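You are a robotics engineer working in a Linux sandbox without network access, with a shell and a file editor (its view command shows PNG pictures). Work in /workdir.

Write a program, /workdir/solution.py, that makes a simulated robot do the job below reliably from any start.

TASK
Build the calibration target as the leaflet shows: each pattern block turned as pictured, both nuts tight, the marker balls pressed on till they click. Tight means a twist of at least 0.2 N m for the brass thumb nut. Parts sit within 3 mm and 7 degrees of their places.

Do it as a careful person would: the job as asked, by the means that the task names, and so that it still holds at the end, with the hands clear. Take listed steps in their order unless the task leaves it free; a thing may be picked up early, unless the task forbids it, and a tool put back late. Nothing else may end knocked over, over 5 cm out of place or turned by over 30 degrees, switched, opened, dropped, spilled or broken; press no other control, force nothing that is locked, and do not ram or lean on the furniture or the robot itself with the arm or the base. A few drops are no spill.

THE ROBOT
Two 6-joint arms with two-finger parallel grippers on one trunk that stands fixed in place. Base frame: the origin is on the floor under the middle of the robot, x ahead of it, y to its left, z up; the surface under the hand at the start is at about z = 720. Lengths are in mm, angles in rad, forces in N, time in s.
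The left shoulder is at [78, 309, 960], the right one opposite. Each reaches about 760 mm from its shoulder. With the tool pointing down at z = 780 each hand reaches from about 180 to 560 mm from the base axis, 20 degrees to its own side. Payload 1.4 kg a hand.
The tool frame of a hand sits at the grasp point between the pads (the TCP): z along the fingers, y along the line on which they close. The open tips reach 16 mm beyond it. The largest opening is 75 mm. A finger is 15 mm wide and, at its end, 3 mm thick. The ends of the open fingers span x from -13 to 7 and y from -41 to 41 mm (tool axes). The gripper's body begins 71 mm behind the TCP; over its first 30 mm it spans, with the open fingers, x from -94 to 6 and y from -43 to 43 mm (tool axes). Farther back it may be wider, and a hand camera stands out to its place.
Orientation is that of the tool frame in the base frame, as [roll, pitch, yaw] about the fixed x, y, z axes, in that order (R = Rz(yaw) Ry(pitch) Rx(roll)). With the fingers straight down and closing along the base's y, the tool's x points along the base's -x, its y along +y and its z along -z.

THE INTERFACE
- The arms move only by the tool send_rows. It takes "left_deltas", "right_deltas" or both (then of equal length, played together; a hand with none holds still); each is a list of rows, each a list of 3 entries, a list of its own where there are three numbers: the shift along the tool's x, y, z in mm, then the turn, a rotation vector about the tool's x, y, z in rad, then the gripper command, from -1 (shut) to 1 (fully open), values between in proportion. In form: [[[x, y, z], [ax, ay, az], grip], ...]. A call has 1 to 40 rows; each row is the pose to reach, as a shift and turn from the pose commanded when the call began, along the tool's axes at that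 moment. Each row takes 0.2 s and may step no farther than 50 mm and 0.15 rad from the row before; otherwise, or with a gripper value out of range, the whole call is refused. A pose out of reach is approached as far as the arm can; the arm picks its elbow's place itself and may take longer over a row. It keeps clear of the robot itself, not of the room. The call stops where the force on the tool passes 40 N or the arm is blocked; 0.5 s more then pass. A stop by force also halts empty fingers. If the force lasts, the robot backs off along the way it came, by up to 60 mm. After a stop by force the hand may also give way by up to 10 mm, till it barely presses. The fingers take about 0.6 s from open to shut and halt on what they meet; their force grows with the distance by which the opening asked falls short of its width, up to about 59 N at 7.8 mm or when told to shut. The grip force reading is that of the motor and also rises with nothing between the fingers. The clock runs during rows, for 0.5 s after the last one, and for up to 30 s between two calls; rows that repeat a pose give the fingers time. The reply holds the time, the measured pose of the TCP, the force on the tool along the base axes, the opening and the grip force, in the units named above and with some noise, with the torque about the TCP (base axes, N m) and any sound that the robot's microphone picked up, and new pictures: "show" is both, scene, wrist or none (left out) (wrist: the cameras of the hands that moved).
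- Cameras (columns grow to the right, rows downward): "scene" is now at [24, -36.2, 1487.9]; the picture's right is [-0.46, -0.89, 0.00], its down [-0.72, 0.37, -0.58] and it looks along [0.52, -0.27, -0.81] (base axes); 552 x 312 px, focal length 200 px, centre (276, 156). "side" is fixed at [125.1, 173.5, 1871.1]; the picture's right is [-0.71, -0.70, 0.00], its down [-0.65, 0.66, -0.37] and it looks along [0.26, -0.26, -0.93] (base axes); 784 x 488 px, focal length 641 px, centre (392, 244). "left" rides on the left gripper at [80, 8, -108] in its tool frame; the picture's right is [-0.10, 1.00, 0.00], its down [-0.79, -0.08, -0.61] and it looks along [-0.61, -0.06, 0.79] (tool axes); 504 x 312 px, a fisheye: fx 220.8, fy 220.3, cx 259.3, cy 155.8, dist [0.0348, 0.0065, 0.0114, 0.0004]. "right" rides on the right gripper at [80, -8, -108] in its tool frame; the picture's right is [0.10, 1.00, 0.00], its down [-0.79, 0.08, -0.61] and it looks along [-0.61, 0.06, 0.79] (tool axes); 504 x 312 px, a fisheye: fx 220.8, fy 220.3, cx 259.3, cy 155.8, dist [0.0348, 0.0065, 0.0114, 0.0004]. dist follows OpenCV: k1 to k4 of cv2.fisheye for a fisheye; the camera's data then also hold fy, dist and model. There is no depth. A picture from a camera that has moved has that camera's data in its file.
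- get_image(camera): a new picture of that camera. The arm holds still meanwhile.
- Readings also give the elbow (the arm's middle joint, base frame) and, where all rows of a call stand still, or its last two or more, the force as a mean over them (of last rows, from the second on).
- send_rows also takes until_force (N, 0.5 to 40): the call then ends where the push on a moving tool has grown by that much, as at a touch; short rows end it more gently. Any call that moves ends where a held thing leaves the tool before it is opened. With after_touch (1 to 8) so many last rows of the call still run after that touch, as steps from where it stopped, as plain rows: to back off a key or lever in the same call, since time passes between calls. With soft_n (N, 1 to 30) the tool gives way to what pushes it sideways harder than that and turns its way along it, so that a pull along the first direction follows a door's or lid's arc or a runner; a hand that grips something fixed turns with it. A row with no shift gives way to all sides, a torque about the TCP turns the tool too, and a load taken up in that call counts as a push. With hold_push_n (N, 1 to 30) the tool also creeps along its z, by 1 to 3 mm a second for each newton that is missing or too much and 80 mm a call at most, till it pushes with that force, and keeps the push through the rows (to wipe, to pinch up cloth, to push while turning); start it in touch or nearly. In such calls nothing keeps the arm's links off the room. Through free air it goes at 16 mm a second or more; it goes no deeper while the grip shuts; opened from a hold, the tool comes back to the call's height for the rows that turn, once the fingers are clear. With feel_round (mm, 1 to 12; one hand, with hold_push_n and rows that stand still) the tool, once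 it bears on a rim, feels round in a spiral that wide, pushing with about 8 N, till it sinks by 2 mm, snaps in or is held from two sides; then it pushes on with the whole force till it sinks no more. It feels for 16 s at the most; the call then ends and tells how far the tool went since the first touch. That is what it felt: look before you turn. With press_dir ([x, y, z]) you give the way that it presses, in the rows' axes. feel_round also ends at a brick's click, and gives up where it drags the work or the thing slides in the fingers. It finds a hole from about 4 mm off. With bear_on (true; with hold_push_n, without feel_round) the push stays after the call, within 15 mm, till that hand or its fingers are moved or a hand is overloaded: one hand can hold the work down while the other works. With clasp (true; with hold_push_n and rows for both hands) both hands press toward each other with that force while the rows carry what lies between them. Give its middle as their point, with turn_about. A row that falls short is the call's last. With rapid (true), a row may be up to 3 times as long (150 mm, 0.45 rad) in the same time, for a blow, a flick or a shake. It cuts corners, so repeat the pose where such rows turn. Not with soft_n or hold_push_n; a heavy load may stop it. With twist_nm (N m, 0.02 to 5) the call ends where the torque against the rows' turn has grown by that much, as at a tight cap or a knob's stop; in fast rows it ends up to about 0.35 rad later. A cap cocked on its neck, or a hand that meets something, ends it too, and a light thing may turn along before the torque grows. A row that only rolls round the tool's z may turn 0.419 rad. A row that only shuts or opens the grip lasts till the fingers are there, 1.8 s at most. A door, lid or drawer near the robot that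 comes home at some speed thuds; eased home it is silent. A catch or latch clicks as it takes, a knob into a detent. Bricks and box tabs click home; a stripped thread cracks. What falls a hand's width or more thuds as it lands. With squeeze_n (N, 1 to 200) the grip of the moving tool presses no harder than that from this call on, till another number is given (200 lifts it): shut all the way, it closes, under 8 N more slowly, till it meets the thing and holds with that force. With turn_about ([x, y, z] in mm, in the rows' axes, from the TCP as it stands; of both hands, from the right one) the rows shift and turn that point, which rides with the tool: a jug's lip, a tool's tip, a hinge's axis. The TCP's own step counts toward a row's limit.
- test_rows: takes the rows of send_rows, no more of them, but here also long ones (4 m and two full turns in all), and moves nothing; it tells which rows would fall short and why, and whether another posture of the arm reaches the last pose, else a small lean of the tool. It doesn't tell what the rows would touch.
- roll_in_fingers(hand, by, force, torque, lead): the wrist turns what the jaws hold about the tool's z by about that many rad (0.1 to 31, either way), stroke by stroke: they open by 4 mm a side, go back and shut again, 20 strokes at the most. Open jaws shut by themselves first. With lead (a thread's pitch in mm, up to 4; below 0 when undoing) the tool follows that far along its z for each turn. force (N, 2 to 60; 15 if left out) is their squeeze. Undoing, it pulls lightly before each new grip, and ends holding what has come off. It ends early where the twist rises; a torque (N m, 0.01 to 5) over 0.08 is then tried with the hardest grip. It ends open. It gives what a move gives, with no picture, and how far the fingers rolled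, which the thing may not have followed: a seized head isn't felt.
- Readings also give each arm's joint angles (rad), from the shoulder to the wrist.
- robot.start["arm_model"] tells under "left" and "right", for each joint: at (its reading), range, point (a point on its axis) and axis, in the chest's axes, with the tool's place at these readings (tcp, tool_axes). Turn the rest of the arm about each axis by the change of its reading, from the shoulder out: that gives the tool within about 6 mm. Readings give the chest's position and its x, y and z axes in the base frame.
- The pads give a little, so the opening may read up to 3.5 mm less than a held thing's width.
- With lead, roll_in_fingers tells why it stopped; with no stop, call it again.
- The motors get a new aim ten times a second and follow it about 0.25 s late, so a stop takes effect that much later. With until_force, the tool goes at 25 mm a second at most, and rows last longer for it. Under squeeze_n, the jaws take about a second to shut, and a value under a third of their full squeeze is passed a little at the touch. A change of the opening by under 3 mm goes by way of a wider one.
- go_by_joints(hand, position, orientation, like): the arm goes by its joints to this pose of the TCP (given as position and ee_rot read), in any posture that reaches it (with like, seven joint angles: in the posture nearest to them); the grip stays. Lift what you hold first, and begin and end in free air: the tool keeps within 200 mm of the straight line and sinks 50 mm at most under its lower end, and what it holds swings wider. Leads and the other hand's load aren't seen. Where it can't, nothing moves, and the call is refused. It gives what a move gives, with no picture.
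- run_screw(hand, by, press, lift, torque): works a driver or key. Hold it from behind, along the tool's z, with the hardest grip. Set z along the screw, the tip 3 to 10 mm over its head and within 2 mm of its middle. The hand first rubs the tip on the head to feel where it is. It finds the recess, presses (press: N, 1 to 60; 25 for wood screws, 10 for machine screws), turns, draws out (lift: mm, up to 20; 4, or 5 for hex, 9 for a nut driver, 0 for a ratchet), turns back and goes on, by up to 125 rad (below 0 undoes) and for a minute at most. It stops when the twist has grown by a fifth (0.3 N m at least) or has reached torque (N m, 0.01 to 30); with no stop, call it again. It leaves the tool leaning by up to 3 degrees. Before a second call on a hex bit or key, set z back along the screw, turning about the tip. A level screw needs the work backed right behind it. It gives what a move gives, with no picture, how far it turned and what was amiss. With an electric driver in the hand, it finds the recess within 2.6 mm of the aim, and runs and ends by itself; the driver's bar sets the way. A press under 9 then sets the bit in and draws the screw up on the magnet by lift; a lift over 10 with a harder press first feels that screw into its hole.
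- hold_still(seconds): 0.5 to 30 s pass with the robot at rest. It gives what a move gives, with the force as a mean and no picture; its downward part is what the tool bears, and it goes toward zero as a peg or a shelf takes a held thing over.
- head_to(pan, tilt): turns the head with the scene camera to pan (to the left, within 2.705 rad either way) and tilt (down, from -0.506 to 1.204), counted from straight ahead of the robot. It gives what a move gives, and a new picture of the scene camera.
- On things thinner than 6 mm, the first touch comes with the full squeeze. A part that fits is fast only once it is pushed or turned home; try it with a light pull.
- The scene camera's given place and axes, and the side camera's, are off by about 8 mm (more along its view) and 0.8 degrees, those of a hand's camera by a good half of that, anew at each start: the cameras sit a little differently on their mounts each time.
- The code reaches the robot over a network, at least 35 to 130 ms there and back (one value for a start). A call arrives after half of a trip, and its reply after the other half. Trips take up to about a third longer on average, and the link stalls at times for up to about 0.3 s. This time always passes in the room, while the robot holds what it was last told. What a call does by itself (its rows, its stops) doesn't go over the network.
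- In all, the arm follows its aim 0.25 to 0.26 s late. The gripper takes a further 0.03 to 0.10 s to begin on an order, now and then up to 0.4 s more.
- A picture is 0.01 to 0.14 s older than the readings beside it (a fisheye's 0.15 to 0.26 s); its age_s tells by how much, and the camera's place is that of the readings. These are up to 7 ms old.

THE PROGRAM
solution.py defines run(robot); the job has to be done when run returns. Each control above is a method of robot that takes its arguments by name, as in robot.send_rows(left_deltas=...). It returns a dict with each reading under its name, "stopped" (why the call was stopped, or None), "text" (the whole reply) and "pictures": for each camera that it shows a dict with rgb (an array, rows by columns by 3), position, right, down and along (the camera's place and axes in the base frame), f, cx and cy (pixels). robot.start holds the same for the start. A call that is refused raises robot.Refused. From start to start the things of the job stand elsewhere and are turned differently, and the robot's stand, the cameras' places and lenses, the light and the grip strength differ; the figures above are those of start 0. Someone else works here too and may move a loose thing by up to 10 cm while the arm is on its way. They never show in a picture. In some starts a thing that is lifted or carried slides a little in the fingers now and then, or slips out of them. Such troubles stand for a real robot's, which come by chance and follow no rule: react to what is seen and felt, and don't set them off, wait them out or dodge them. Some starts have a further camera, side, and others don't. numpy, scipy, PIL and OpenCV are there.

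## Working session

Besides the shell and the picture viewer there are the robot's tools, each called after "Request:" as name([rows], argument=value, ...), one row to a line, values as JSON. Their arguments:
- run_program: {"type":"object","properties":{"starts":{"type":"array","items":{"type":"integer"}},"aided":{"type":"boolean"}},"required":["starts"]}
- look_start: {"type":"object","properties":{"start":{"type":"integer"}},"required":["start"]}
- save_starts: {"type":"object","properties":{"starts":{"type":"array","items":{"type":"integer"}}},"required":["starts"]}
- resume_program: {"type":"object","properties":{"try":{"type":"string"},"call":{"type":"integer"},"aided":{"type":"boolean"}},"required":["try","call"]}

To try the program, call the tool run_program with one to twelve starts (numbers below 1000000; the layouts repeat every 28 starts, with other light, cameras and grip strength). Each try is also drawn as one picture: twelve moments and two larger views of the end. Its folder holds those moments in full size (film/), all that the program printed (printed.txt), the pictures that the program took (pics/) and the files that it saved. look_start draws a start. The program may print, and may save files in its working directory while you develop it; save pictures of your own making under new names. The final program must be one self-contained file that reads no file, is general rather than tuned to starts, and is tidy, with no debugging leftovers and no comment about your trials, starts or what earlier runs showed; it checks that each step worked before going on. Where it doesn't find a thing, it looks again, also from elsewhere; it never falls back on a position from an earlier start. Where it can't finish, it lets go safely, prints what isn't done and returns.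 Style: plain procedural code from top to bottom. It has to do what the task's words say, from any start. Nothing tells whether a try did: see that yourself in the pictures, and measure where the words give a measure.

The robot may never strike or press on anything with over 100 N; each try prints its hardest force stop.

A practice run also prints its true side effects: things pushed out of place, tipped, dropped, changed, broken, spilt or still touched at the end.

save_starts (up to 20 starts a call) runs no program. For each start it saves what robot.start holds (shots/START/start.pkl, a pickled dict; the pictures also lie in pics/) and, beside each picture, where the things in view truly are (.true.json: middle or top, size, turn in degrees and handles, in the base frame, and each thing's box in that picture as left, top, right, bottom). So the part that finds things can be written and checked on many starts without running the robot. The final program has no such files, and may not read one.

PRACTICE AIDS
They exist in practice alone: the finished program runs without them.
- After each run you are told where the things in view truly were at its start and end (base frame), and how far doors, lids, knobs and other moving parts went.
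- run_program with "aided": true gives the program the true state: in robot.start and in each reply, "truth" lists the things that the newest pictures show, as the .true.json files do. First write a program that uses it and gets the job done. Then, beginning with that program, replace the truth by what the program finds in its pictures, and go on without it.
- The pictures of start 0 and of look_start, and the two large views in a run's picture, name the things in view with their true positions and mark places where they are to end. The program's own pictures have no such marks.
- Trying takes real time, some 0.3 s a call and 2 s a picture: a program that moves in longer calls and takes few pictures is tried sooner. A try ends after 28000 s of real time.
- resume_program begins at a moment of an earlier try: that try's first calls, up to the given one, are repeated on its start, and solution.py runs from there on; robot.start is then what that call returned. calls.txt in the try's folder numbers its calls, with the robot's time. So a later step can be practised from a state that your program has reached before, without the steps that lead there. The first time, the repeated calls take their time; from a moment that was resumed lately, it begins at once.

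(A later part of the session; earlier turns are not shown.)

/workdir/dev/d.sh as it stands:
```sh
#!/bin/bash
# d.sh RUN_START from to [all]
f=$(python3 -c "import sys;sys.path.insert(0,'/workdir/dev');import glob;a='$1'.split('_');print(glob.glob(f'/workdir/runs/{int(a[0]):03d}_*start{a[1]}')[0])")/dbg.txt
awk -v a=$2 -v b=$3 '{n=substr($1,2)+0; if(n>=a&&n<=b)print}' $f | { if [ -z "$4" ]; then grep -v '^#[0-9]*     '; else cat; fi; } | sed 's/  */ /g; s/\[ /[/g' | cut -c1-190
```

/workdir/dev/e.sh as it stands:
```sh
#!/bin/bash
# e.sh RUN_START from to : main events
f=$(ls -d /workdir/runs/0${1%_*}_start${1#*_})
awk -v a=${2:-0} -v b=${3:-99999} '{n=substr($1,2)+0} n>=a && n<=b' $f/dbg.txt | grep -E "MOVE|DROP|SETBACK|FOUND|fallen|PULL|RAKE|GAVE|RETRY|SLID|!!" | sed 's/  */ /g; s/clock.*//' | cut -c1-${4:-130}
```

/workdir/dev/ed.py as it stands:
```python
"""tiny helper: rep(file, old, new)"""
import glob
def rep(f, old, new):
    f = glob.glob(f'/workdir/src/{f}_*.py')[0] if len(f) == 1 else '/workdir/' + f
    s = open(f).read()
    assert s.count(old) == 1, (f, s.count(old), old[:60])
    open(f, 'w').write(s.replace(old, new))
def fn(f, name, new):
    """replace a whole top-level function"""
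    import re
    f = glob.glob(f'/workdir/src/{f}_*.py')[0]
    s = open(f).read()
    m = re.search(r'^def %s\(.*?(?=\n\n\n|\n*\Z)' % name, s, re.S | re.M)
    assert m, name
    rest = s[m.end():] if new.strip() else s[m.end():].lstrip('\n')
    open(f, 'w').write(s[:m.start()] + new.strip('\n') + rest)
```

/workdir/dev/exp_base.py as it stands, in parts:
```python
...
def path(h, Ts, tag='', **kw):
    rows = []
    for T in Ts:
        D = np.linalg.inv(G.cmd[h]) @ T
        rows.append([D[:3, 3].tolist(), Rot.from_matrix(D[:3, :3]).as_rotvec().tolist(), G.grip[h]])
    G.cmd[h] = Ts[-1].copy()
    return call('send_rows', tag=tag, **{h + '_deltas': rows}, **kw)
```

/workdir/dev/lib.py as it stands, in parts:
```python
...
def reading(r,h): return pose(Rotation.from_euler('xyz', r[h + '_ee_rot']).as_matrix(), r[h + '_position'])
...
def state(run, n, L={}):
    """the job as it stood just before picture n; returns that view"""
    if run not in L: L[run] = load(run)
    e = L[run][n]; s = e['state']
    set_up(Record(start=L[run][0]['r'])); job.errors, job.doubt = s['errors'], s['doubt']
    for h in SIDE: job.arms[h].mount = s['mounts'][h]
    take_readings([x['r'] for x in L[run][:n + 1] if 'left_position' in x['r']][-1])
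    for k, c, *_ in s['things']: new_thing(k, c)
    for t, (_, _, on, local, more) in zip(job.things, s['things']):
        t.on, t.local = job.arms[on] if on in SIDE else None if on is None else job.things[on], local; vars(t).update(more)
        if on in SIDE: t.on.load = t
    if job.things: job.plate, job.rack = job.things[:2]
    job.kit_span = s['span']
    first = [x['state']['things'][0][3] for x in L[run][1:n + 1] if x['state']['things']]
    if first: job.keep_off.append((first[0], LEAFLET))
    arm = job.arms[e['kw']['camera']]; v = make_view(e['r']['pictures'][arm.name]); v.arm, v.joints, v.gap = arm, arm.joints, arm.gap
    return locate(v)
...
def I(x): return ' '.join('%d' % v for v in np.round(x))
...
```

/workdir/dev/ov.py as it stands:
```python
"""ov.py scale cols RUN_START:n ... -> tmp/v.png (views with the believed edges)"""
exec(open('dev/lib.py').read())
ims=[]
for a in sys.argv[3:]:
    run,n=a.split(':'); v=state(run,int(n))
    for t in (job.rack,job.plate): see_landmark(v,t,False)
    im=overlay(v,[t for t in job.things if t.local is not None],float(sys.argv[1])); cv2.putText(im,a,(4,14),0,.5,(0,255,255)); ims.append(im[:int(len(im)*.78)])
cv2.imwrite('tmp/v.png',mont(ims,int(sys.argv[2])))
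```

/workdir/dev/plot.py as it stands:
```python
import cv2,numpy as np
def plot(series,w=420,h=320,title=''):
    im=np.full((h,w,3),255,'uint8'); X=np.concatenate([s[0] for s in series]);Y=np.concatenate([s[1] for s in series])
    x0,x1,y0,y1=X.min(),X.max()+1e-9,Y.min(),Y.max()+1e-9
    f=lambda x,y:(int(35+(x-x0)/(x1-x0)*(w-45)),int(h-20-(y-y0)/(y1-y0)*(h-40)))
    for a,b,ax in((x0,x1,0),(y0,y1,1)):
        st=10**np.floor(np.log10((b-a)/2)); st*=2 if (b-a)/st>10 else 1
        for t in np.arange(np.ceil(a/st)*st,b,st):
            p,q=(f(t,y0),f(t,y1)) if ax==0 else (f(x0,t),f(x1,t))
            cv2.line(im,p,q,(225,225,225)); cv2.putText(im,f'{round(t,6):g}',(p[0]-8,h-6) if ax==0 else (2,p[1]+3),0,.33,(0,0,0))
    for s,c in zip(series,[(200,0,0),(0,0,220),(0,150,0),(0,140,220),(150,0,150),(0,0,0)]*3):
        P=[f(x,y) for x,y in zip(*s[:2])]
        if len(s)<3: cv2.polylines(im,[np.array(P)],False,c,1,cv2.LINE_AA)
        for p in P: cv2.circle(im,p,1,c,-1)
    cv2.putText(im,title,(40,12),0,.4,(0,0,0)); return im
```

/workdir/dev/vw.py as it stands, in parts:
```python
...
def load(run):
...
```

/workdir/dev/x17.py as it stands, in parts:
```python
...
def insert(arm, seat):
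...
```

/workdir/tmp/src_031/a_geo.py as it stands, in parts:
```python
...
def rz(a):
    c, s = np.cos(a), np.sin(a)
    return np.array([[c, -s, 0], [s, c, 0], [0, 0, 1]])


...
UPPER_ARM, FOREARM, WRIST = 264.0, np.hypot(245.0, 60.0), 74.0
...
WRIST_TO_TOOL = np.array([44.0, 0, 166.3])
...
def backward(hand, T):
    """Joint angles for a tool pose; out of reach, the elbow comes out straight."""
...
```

```bash
cd /workdir; dev/e.sh 32_145 863 2000 | grep -v fallen | cut -c1-110 | head -50; echo; dev/e.sh 32_152 485 2000 | grep -v fallen | cut -c1-150 | head -42
```

```text
#863 FOUND post [596.1 26.7 722.7 7.4 -77.5 9.2] off 119.7
#863 MOVE post black right 8.08 tilt 28 [596.1 26.7 9.2] -> [285. 182.9 725.7] 
#886 FOUND post [288.3 75.9 727. -69.4 -70.5 -68.1] off 295.4
#886 MOVE post black left 7.22 tilt 17 [288.3 75.9 -68.1] -> [ 260. -147.1 725.7] 
#911 FOUND post [ 259.3 -139.3 724.6 -70.3 -69. -69.9] off 259.1
#911 MOVE post black right 3.25 tilt -33 [ 259.3 -139.3 -69.9] -> [ 484.6 -132.6 733.3] 
#937 RETRY post [-0. -0. -0.]
#954 MOVE post black right 0.48 tilt 24 [ 483.8 -132.7 -0.7] -> [488.9 -50.8 733. ] 
#979 MOVE post red left 0.56 tilt 33 [493.4 286.7 6.4] -> [509.5 -6.3 735.1] 
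#993 !! DROP post red [535.7 19.8 783.7 0.6 -0.1 -15.5]
#994 SETBACK the post has slipped out
#1003 FOUND post [537.5 21.4 720. 0. 0. 100.9] off 42.1
#1003 MOVE post red left 0.62 tilt 33 [537.5 21.4 100.9] -> [510.8 -7.6 734.4] 
#1031 MOVE post blue left 0.41 tilt 24 [498. 233.9 7.2] -> [488.2 37.5 734.9] 
#1056 MOVE ball pearl left 0.39 tilt 33 [435.5 226. 6.7] -> [510.1 -5.6 790.1] 
#1076 !! heard: snap
#1080 MOVE ball pearl right 0.39 tilt 33 [445.8 123.3 6.9] -> [ 510.6 -170.6 814.1] 
#1114 RETRY ball [-0. -0. -0.]
#1133 RETRY ball [-1.7 -0.4 -0. ]
#1134 !! heard: snap
#1151 MOVE ball pearl left 0.25 tilt 24 [428.6 279.7 6.3] -> [488. 36.5 811.6] 
#1174 !! heard: snap
#1178 MOVE ball pearl left 0.49 tilt 33 [440.2 173.8 6.8] -> [490.3 -49. 838.8] 
#1193 !! DROP ball pearl [484.8 -57.8 871.6 0.7 0.3 -14.8]
#1194 SETBACK the ball has slipped out
#1265 FOUND ball [ 489.3 -108.6 739.2 13.2 -72.6 17.7] off 146.0
#1265 SETBACK no way to grip the ball
#1279 FOUND ball [ 566.6 -179.3 730. 115.7 -31.1 105.8] off 228.6
#1279 MOVE ball pearl right 8.66 tilt -20 [ 566.6 -179.3 105.8] -> [ 435. -326.6 731. ] 
#1304 FOUND ball [ 447.3 -328. 727.9 45.8 -73.2 52.2] off 338.9
#1304 MOVE ball pearl right 1.11 tilt 42 [ 447.3 -328. 52.2] -> [ 435. -319.6 720. ] 
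#1333 FOUND ball [ 489. -387.2 727.5 44.4 -76.5 48.4] off 390.8
#1333 MOVE ball pearl right 1.24 tilt -36 [ 489. -387.2 48.4] -> [ 460. -369.6 720. ] 
#1362 FOUND ball [ 461.5 -361.5 729.6 -6.6 -85.7 -7.1] off 351.6
#1362 MOVE ball pearl right 1.11 tilt 45 [ 461.5 -361.5 -7.1] -> [ 435. -344.6 720. ] 
#1441 !! GAVE UP the pearl ball isn't to be found

#485 FOUND block [376.1 -32. 743.2 0. 0.2 13.1] off 15.6
#485 MOVE block orange right 0.19 tilt 16 [376.1 -32. 13.1] -> [380.5 -19.3 735.4] 
#508 MOVE block purple right 0.16 tilt 16 [ 356.7 -232.6 -12.2] -> [378.9 -65.4 735.1] 
#533 MOVE block yellow right 0.19 tilt 16 [ 438.6 -321.3 -172.1] -> [ 377.5 -112.1 735. ] 
#548 !! DROP block yellow [370.3 -41.8 771.7 0. 0.4 -1.5]
#549 SETBACK the block has slipped out
#563 FOUND block [373.2 -45.1 756.2 0.1 0.2 1.4] off 69.8
#563 MOVE block yellow right 0.16 tilt 16 [373.2 -45.1 1.4] -> [ 377.8 -111.3 734.6] 
#588 MOVE level lime right 0.22 tilt 25 [ 440.2 -243.9 0. ] -> [499.7 -52.7 734.3] 
#601 !! DROP level lime [494.8 -55.2 765.1 -0.9 0.4 13. ]
#602 SETBACK the level has slipped out
#610 FOUND level [ 506.2 -42.9 749.2 -110.8 -39.9 -99. ] off 34.3
#610 MOVE level lime right 2.68 tilt 26 [506.2 -42.9 -99. ] -> [ 435. -297. 732.8] 
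#632 FOUND level [ 434.5 -293.4 731. -72.1 -69.9 -69.6] off 259.1
#632 MOVE level lime right 2.29 tilt 14 [ 434.5 -293.4 -69.6] -> [ 435. -306. 732.8] 
#655 FOUND level [ 432.3 -322.8 733.3 -76.4 -73.1 -67.6] off 288.9
#655 MOVE level lime right 2.29 tilt 15 [ 432.3 -322.8 -67.6] -> [ 439. -307.1 732.8] 
#678 FOUND level [ 428.1 -320.5 734.8 -91.5 -52.1 -90.9] off 286.7
#678 MOVE level lime right 1.9 tilt -41 [ 428.1 -320.5 -90.9] -> [ 435. -314. 720.] 
#694 SLID 0.64/51 0.95/72 [-0.3 -0.4 1. 0.7 -5.7 -0. ]
#705 FOUND level [ 437.4 -316. 720. -0. -0. -139.8] off 268.8
#705 MOVE level lime right 0.21 tilt 25 [ 437.4 -316. -139.8] -> [497.6 -54.6 731.4] 
#726 MOVE post blue left 0.99 tilt 41 [413.7 282.8 6.6] -> [ 500.9 -129.6 734.7] 
#756 MOVE post red left 0.67 tilt 32 [413.7 336.9 6.3] -> [478.1 -88.9 734.4] 
#769 !! DROP post red [479.8 -78.4 783.7 -0.2 0.1 -47.4]
#770 SETBACK the post has slipped out
#779 FOUND post [477.9 -61.1 736.7 20.5 -87.1 20.9] off 56.2
#779 MOVE post red right 7.08 tilt 15 [477.9 -61.1 20.9] -> [ 435. -236.5 725.7] 
#802 FOUND post [ 430.3 -238.4 721. 69.6 -68.8 69.8] off 204.2
#802 SETBACK no way to grip the post
#809 FOUND post [ 429.9 -238.8 722. 67.7 -67.7 70.2] off 204.0
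#809 MOVE post red right 3.06 tilt -31 [ 429.9 -238.8 70.2] -> [477.9 -91.2 733.7] 
#839 MOVE post black left 0.55 tilt 24 [430.7 179.4 6.3] -> [485.9 -6.3 734.9] 
#853 !! DROP post black [450.8 -0.2 782.9 0.2 0.2 -1.9]
#865 SLID 0.71/62 0.97/77 [-2.7 0.1 -0.7 -0.5 14.5 -0.1]
#871 SLID 0.78/71 1.00/83 [-0.4 0.2 -0.2 1. 19.5 -0.1]
#879 SLID 0.60/58 0.78/93 [-1.3 0.2 -6.1 -0.9 26.7 0.2]
#879 SETBACK the post doesn't line up
#885 !! stopped in row 2 (left hand): the force on the tool passed its limit at 42 N (the readings are from after the stop); the c
#886 SETBACK the left hand was stopped
#892 !! stopped in row 2 (left hand): the force on the tool passed its limit at 42 N (the readings are from after the stop); the c
#893 SETBACK the left hand was stopped
```

```bash
cd /workdir; export OMP_NUM_THREADS=1 OPENBLAS_NUM_THREADS=1; dev/d.sh 32_152 214 228; dev/d.sh 32_140 1001 1017; python3 dev/ov.py 1 3 32_152:220 32_152:228 32_152:345 32_145:569 32_145:788 32_145:634 32_140:1075 32_140:1010 32_141:230
```

```text
#214 fallen nut 1181/91 846/87 [332.4 -316.1 735.6]
#214 FOUND nut [327.4 -308.2 735.8 93.7 -51.3 91.6] off 419.5
#214 MOVE nut brass right 1.46 tilt -42 [327.4 -308.2 91.6] -> [285. -39. 720.] clock 570.3 cpu 166
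#220 grip miss [0.8 0.9 -6.5]
#222 grip miss [-0.5 -1.5 -6.1]
#224 grip miss [2.2 -0.3 -7.6]
#226 grip miss [-1.4 -1.6 -6.4]
#228 grip miss [1.4 1.5 -8.2]
#228 SETBACK the hand doesn't get to its place
#1001 MOVE block green left 1.21 tilt -41 [274.3 50.1 -110.7] -> [285. 56.6 720. ] clock 2674.6 cpu 332
#1007 grip miss [-0.2 -0.8 -0.1]
#1009 gripped 30.9 [0.4 0.2 -0.8 0.7 0.4 -0.8]Traceback (most recent call last):
  File "/workdir/dev/ov.py", line 5, in <module>
    run,n=a.split(':'); v=state(run,int(n))
                          ~~~~~^^^^^^^^^^^^
  File "<string>", line 76, in state
KeyError: 'camera'
```

```bash
cd /workdir; export OMP_NUM_THREADS=1 OPENBLAS_NUM_THREADS=1; python3 - <<'E'
import sys; sys.path.insert(0,'dev')
from ed import *
rep('dev/lib.py',"    e = L[run][n]; s = e['state']","    while L[run][n]['name'] != 'get_image': n -= 1\n    e = L[run][n]; s = e['state']")
E
cat dev/ov.py; cat dev/vw.py | head -40; python3 dev/ov.py 1 3 32_152:220 32_152:228 32_152:345 32_145:569 32_145:788 32_145:634 32_140:1075 32_140:1010 32_141:230 32_152:865 32_152:879 32_145:1325
```

```text
"""ov.py scale cols RUN_START:n ... -> tmp/v.png (views with the believed edges)"""
exec(open('dev/lib.py').read())
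ims=[]
for a in sys.argv[3:]:
    run,n=a.split(':'); v=state(run,int(n))
    for t in (job.rack,job.plate): see_landmark(v,t,False)
    im=overlay(v,[t for t in job.things if t.local is not None],float(sys.argv[1])); cv2.putText(im,a,(4,14),0,.5,(0,255,255)); ims.append(im[:int(len(im)*.78)])
cv2.imwrite('tmp/v.png',mont(ims,int(sys.argv[2])))
import pickle,cv2,numpy as np,sys,glob
def mont(ims,cols):
    h=max(i.shape[0] for i in ims);w=max(i.shape[1] for i in ims)
    rows=(len(ims)+cols-1)//cols
    M=np.zeros((h*rows,w*cols,3),np.uint8)
    for n,i in enumerate(ims):
        M[n//cols*h:n//cols*h+i.shape[0],n%cols*w:n%cols*w+i.shape[1]]=i
    return M
class Pic(dict):
    def __missing__(s,k):
        if k=='rgb': return cv2.imread(s['file'])[:,:,::-1].copy()
        raise KeyError(k)
def load(run):
    d=folder(run); f=open(d+'/log.pkl','rb'); L=[]
    while True:
        try: e=pickle.load(f)
        except Exception: break
        if isinstance(e,list): return e
        L.append(e)
    for c in ('left','right','scene','side'):
        es=[e for e in L if c in e['r'].get('pictures',{})]
        fs=sorted(glob.glob(f'{d}/pics/*_{c}.png'),key=lambda n:int(n.split('/')[-1].split('_')[0]))
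        for e,n in zip(es,fs[max(0,len(fs)-len(es)):]): e['r']['pictures'][c]=Pic(e['r']['pictures'][c],file=n)
    return L
def folder(run):
    a=str(run).split('_')
    return glob.glob(f'/workdir/runs/{int(a[0]):03d}_'+(f'*start{a[1]}' if len(a)>1 else '*'))[0]
def pics(L):
    return [(i,c,p) for i,e in enumerate(L) for c,p in (e['r'].get('pictures') or {}).items()]
```

View /workdir/tmp/v.png

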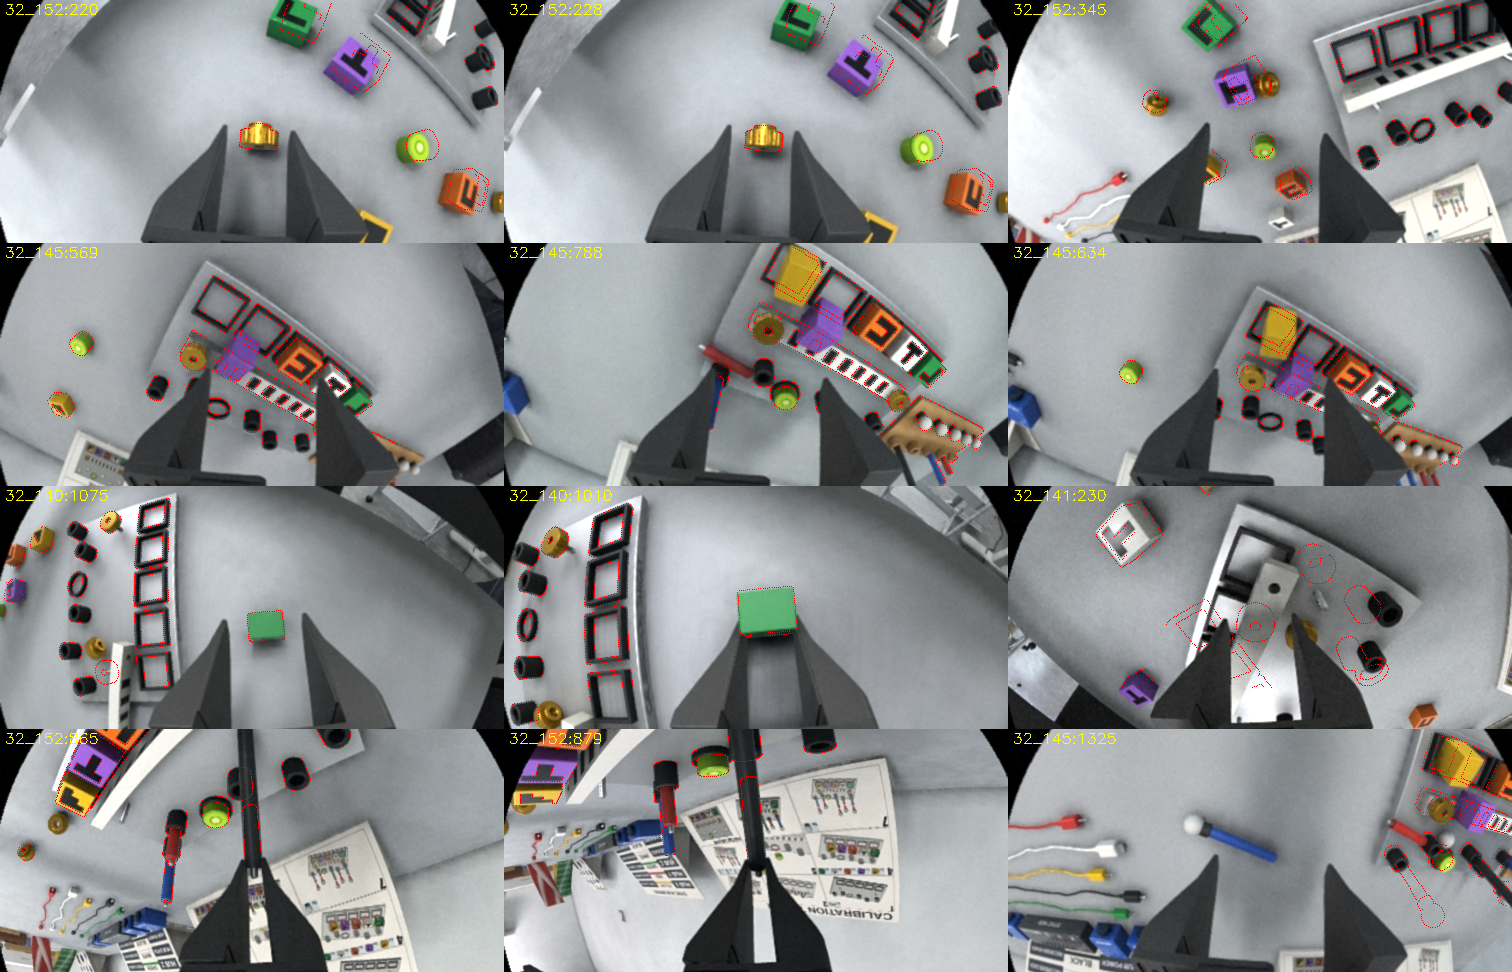

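```bash
cd /workdir; export OMP_NUM_THREADS=1 OPENBLAS_NUM_THREADS=1; dev/d.sh 32_145 1080 1151 | cut -c1-100; dev/d.sh 32_145 745 764 | cut -c1-100;  grep -h SLID runs/030*/dbg.txt runs/032_start140/dbg.txt runs/032_start145/dbg.txt | head; python3 - <<'E'
exec(open('dev/lib.py').read())
L=load('32_140')
for n in list(range(1072,1092)):
    e=L[n]; r=e['r']
    if e['name']!='get_image':
        T=reading(r,'left'); q=backward('left',T); w=T[:3,3]-T[:3,:3]@WRIST_TO_TOOL; p=q[1]+q[2]+q[3]; j4=w-WRIST*rz(q[0])@[np.sin(p),0,np.cos(p)]
        print(n,e['name'][:4],I(T[:3,3]),q,'w',I(w),'j4',I(j4),'elbow',I(r['left_elbow']),I(r['left_wrist_force']))
E
```

```text
#1080 MOVE ball pearl right 0.39 tilt 33 [445.8 123.3 6.9] -> [510.6 -170.6 814.1] clock 2653.6 cpu 
#1087 grip miss [0.6 2.6 -0.6]
#1089 gripped 19.6 [-1.6 1.4 0.2 -0.2 0.1 -0.2]
#1094 at [1. -1.8 9.6 -0.6 -0.1 -0.1] [0. 1. 2.] 
#1096 at [0.7 2.2 10.8 0.2 0.1 -0. ] [-0. -0. 1.] 
#1098 at [-1. 0.5 10.9 0.2 0.2 -0. ] [-1. -1. 1.] 
#1100 at [0.4 0.9 1. 0.1 0.1 0. ] [0. 0. 1.] 
#1102 at [2.2 1.3 1.1 0.2 -0.6 0. ] [-1. -0. 3.] 
#1104 at [3.6 1.2 0.6 0.4 -0.7 -0. ] [-1. 0. 4.] 
#1106 at [4.2 1.1 0.7 0.3 -1. -0. ] [-1. -1. 6.] 
#1108 at [4.6 1. 0.5 0.3 -1.2 -0. ] [-2. -0. 8.] 
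#1110 at [4.9 1.1 0.3 0.3 -1.2 0. ] [-4. -1. 10.] 
#1112 at [5.5 1.4 0.3 0.4 -1.4 0.1] [-4. -1. 11.] 
#1114 at [5.7 1.3 0.2 0.5 -1.6 -0. ] [-4. -3. 13.] 
#1114 RETRY ball [-0. -0. -0.]
#1117 at [-0.4 0.4 9.3 0.2 0.2 -0.1] [-0. 0. 2.] 
#1119 at [-0.5 0.2 1. -0.2 0.4 0.1] [-0. -0. 1.] 
#1121 at [2. 0.9 1.1 0.1 -0.1 0.2] [0. -1. 3.] 
#1123 at [3.2 1.2 0.6 0.2 -0.6 0.2] [-0. 1. 4.] 
#1125 at [4. 1.2 0.5 0.2 -0.7 0.2] [-1. 0. 5.] 
#1127 at [4.6 1.1 0.3 0.3 -0.9 0.3] [-2. -2. 8.] 
#1129 at [5.1 1.2 0.3 0.3 -1.2 0.2] [-3. -1. 8.] 
#1131 at [5.2 1.3 0.3 0.4 -1.2 0.3] [-4. -1. 10.] 
#1133 at [5.8 1.4 0.1 0.3 -1.3 0.3] [-5. -2. 12.] 
#1133 RETRY ball [-1.7 -0.4 -0. ]
#1134 !! heard: snap
#1136 at [4.2 1.8 22.2 0.6 -1.2 0.4] [1. 0. 6.] snap
#1138 at [4.2 1. 22.1 1.2 -1.6 -0. ] [0. -0. 7.] snap
#1140 at [-9.1 -1.4 11.5 -0.1 0.7 0.4] [2. 0. 4.] snap
#1142 at [-7.6 1. 11.6 0.7 1.1 0.3] [-1. -1. 5.] snap
#1144 at [-6.5 1.6 11.6 0.6 1.2 0.5] [-1. 1. 5.] snap
#1146 at [-3.9 -1.1 10.6 0.9 1.6 0.4] [-0. 0. 4.] snap
#1148 at [1.9 2.1 9.8 1.1 -0.2 0.6] [-2. -1. 6.] snap
#1151 MOVE ball pearl left 0.25 tilt 24 [428.6 279.7 6.3] -> [488. 36.5 811.6] clock 2754.9 cpu 445
#745 grip miss [0.8 3.3 -0.9]
#747 grip miss [-0.3 -0. -0.2]
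#749 gripped 10.6 [0.3 0.2 -1.3 -0. 0. 0. ]
#754 at [-0.5 -2.7 24.1 0.2 0.7 -0.1] [0. 0. 2.] 
#756 at [-0.5 1.1 25.7 -0.3 0.1 0.2] [0. -1. 1.] 
#758 at [2.8 1.3 17.6 -0.2 -0.6 0.1] [0. -0. 2.] 
#760 at [2.7 1.1 -1.8 0. -0.7 0.1] [0. -0. 4.] 
#764 sits 0.98/88 [-0. -0. -1.2 -0.2 0.3 -0. ]
#764 MOVE post red left 0.91 tilt 41 [488.4 339.1 6.1] -> [484. -133.8 733.3] clock 1914.3 cpu 317
#131 SLID 0.78/36 0.96/45 [ 0.9 -0.2 -0.7 -1.   3.1  0.4]
#985 SLID 0.34/17 0.51/33 [ 1.   0.2 -0.8 -0.4  7.8  0.2]
1072 send 342 95 818 [-0.33  1.01  1.3   1.37 -0.46  0.82] w 464 161 918 j4 500 148 982 elbow 290 221 1101 -3 0 1
1074 send 340 95 797 [-0.23  0.89  1.7   0.84 -0.84  0.45] w 434 214 879 j4 454 209 950 elbow 279 249 1127 2 1 -2
1075 send 338 95 780 [-0.15  1.05  1.75  0.69 -1.3  -0.08] w 419 244 810 j4 444 240 880 elbow 306 262 1091 -2 -1 3
1076 send 363 90 794 [-0.15  1.29  1.35  1.48 -1.51 -1.13] w 439 244 807 j4 500 235 849 elbow 331 260 1033 4 -3 6
1078 send 367 88 792 [-0.15  1.27  1.37  1.42 -1.52 -1.16] w 440 243 808 j4 498 235 853 elbow 330 260 1035 0 -1 4
1079 go_b 367 88 793 [-0.15  1.28  1.36  1.45 -1.52 -1.18] w 440 243 808 j4 499 234 852 elbow 330 259 1036 0 0 0
1080 send 376 87 796 [-0.15  1.32  1.26  1.6  -1.52 -1.34] w 448 242 813 j4 511 233 850 elbow 333 259 1025 -1 0 1
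1081 go_b 374 87 792 [-0.15  1.31  1.29  1.53 -1.52 -1.28] w 447 242 809 j4 508 232 850 elbow 331 259 1030 -1 0 1
1082 send 389 86 788 [-0.15  1.37  1.16  1.67 -1.52 -1.49] w 461 241 811 j4 524 231 848 elbow 336 259 1012 0 -3 1
1083 go_b 386 86 787 [-0.15  1.33  1.22  1.54 -1.51 -1.34] w 458 240 809 j4 517 231 852 elbow 333 259 1022 3 0 -2
1084 send 386 86 792 [-0.15  1.34  1.19  1.59 -1.51 -1.31] w 459 241 811 j4 521 232 852 elbow 335 259 1017 4 0 -4
1085 go_b 384 86 790 [-0.15  1.34  1.22  1.55 -1.51 -1.27] w 457 241 808 j4 517 232 851 elbow 333 259 1023 4 2 -2
1086 send 395 85 789 [-0.15  1.37  1.13  1.64 -1.52 -1.4 ] w 466 240 811 j4 528 231 851 elbow 336 259 1011 7 1 -5
1087 go_b 392 85 787 [-0.15  1.35  1.18  1.55 -1.52 -1.32] w 464 240 809 j4 523 231 853 elbow 335 259 1018 2 1 -1
1088 send 395 85 791 [-0.15  1.37  1.14  1.6  -1.52 -1.29] w 467 240 810 j4 527 231 852 elbow 336 260 1013 2 1 -1
1089 go_b 393 85 788 [-0.15  1.36  1.16  1.55 -1.52 -1.25] w 466 240 808 j4 524 231 852 elbow 335 259 1017 2 1 -1
1090 send 400 85 791 [-0.14  1.39  1.09  1.63 -1.51 -1.27] w 473 240 809 j4 533 231 851 elbow 337 260 1008 2 2 0
1091 go_b 398 84 789 [-0.15  1.37  1.12  1.57 -1.52 -1.21] w 471 239 807 j4 529 230 852 elbow 336 259 1012 6 2 -4
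```

```bash
cd /workdir; export OMP_NUM_THREADS=1 OPENBLAS_NUM_THREADS=1; dev/d.sh 32_141 231 268 a | head -30; python3 dev/ov.py 1 3 32_141:238 32_141:244 32_141:260
```

```text
#266 plate 0.77/531 [416.3 13.5 720.6 -0.4 -0.2 -51.7] 
#266 plate 0.60/333 [414.7 12.3 719.4 0.3 0.4 -51.8] 
#266 plate 0.65/326 [415.8 11.2 720. 0.2 0.3 -51.8] 
#266 plate 0.73/281 [414.1 12.3 719.6 -0.2 0.1 -52. ] 
#266 plate 0.83/318 [414.9 10.8 721.4 -0.2 -0.3 -51.9] 
#266 plate 0.79/339 [413.9 13.2 718.7 -0.1 0.1 -51.9] 
#266 plate 0.82/316 [414.3 15.5 717.1 0.1 0.1 -51.7] 
#266 plate 0.65/230 [413.7 11.1 719.4 0.4 0.1 -51.5] 
#266 plate 0.64/174 [413.6 10.8 717.8 -0.3 0.2 -52. ] 
#266 plate 0.77/207 [415.1 15.8 717.6 0.2 0.1 -51.8] 
#266 plate 0.51/129 [415.2 12.8 719.6 0.1 -0. -51.9] 
#266 plate 0.99/217 [415.8 12.2 720.7 -0.2 -0.2 -51.7] 
#266 plate 0.59/329 [414.6 12.4 719.3 0.2 0.4 -51.8] 
#266 plate 0.65/326 [415.6 11.3 720. 0.2 0.2 -51.8] 
#266 plate 0.65/231 [413.6 11.3 719.4 0.3 0.1 -51.5] 
#266 plate 0.63/173 [413.5 11. 717.7 -0.3 0.2 -51.9] 
#266 plate 0.51/130 [415.2 12.8 719.7 0.1 -0. -51.9] 
#266 plate 0.39/239 [344. -43.7 720.2 -0.3 0.1 -51.7] 
#266 plate 0.31/150 [343.2 -45.7 720.5 0.2 0.1 -51.9] 
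#266 plate 0.26/121 [346.1 -51. 723.2 0.4 0.7 -50.2] 
#266 plate 0.18/71 [344.5 -40.9 719.8 0. 0. -49.7] 
#266 plate 0.24/106 [342.5 -43.8 720.8 -0.2 0. -51.8] 
#266 plate 0.42/166 [343. -45.8 721.8 -0.1 -0.3 -51.6] 
#266 plate 0.40/151 [343. -41.4 717.1 0.3 0.2 -51.2] 
#266 plate 0.38/136 [342.9 -42. 720.8 -0.2 -0.1 -51.5] 
#266 plate 0.36/129 [347.6 -47.8 723.6 0.3 1. -50.7] 
#266 plate 0.25/81 [340. -47.7 719.8 -0. -0.1 -52.2] 
#266 plate 0.87/20 [301.4 -49.8 720. -0. 0. -50.1] 
#266 plate 0.51/47 [345.1 -46.2 718. -0.4 -0. -50.7] 
#266 plate 0.39/239 [344. -43.7 720.2 -0.3 0.1 -51.7] 
```

```bash
cd /workdir && wc -l src/*.py && cat mk.sh && cat dev/xb.py && cat dev/ed.py
```

```text
  166 src/a_geo.py
  121 src/b_shapes.py
   93 src/c_kit.py
  152 src/d_vis.py
  151 src/e_arm.py
  118 src/f_see.py
  108 src/g_find.py
  117 src/g_g_fallen.py
  361 src/h_plan.py
  148 src/i_survey.py
  486 src/j_do.py
 2021 total
#!/bin/bash
cat /workdir/src/[a-z]_*.py /workdir/dev/xb.py "$@" > /workdir/solution.py
python3 /workdir/dev/check.py
# ---- experiment harness (not part of the final program)
import pickle, time, os, sys
np.set_printoptions(precision=1, suppress=True, linewidth=200)
cv2.setNumThreads(1)
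CAP = 1500
class Logged:
    def __init__(s, robot):
        s.robot = robot; s.start = robot.start; s.Refused = robot.Refused; s.file = open('log.pkl', 'wb'); s.n = -1
        s.keep('start', {}, robot.start)
    def keep(s, name, kw, r):
        s.n += 1
        lean = {**r, 'pictures': {c: {k: v for k, v in p.items() if k != 'rgb'} for c, p in (r.get('pictures') or {}).items()}}
        pickle.dump(dict(name=name, tag='', kw=kw, r=lean, state=snapshot() if s.n else None), s.file); s.file.flush()
    def __getattr__(s, name):
        def f(**kw):
            if s.n > CAP: raise SystemExit
            r = getattr(s.robot, name)(**kw)
            s.keep(name, kw, r)
            if r.get('truth'): job.truth = r['truth']
            extra = [l for l in r['text'].split('\n') if l and not l.startswith(('clock', 'left_', 'right_', 'chest', 'head pan', 'right joints allow', 'left joints allow', 'stops so far'))]
            if extra and name != 'get_image': dbg('!!', ' | '.join(extra)[:300])
            return r
        return f
def snapshot():
    who = lambda on: None if on is None else getattr(on, 'name', None) or [t is on for t in job.things].index(True)
    return dict(errors=job.errors, doubt=job.doubt, mounts={h: a.mount for h, a in job.arms.items()}, span=getattr(job, 'kit_span', None),
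                things=[(t.kind, t.colour, who(t.on), t.local, {k: v for k, v in vars(t).items() if k in ('gripped', 'spin', 'upright', 'last')}) for t in job.things])
def dbg(*a):
    with open('dbg.txt', 'a') as f: print('#%d' % (job.robot.n + getattr(job, 'ncalls', 0)), *a, file=f)
def show(T):
    v = untwist(T); return np.r_[v[:3], np.degrees(v[3:])].round(1)
_run = run
def run(robot):
    try: _run(Logged(robot))
    except SystemExit: print('gave up')
    dbg('END', job.reply['clock'], 'cpu', round(time.process_time()), show(place_of(job.plate)))
"""tiny helper: rep(file, old, new)"""
import glob
def rep(f, old, new):
    f = glob.glob(f'/workdir/src/{f}_*.py')[0] if len(f) == 1 else '/workdir/' + f
    s = open(f).read()
    assert s.count(old) == 1, (f, s.count(old), old[:60])
    open(f, 'w').write(s.replace(old, new))
def fn(f, name, new):
    """replace a whole top-level function"""
    import re
    f = glob.glob(f'/workdir/src/{f}_*.py')[0]
    s = open(f).read()
    m = re.search(r'^def %s\(.*?(?=\n\n\n|\n*\Z)' % name, s, re.S | re.M)
    assert m, name
    rest = s[m.end():] if new.strip() else s[m.end():].lstrip('\n')
    open(f, 'w').write(s[:m.start()] + new.strip('\n') + rest)
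```

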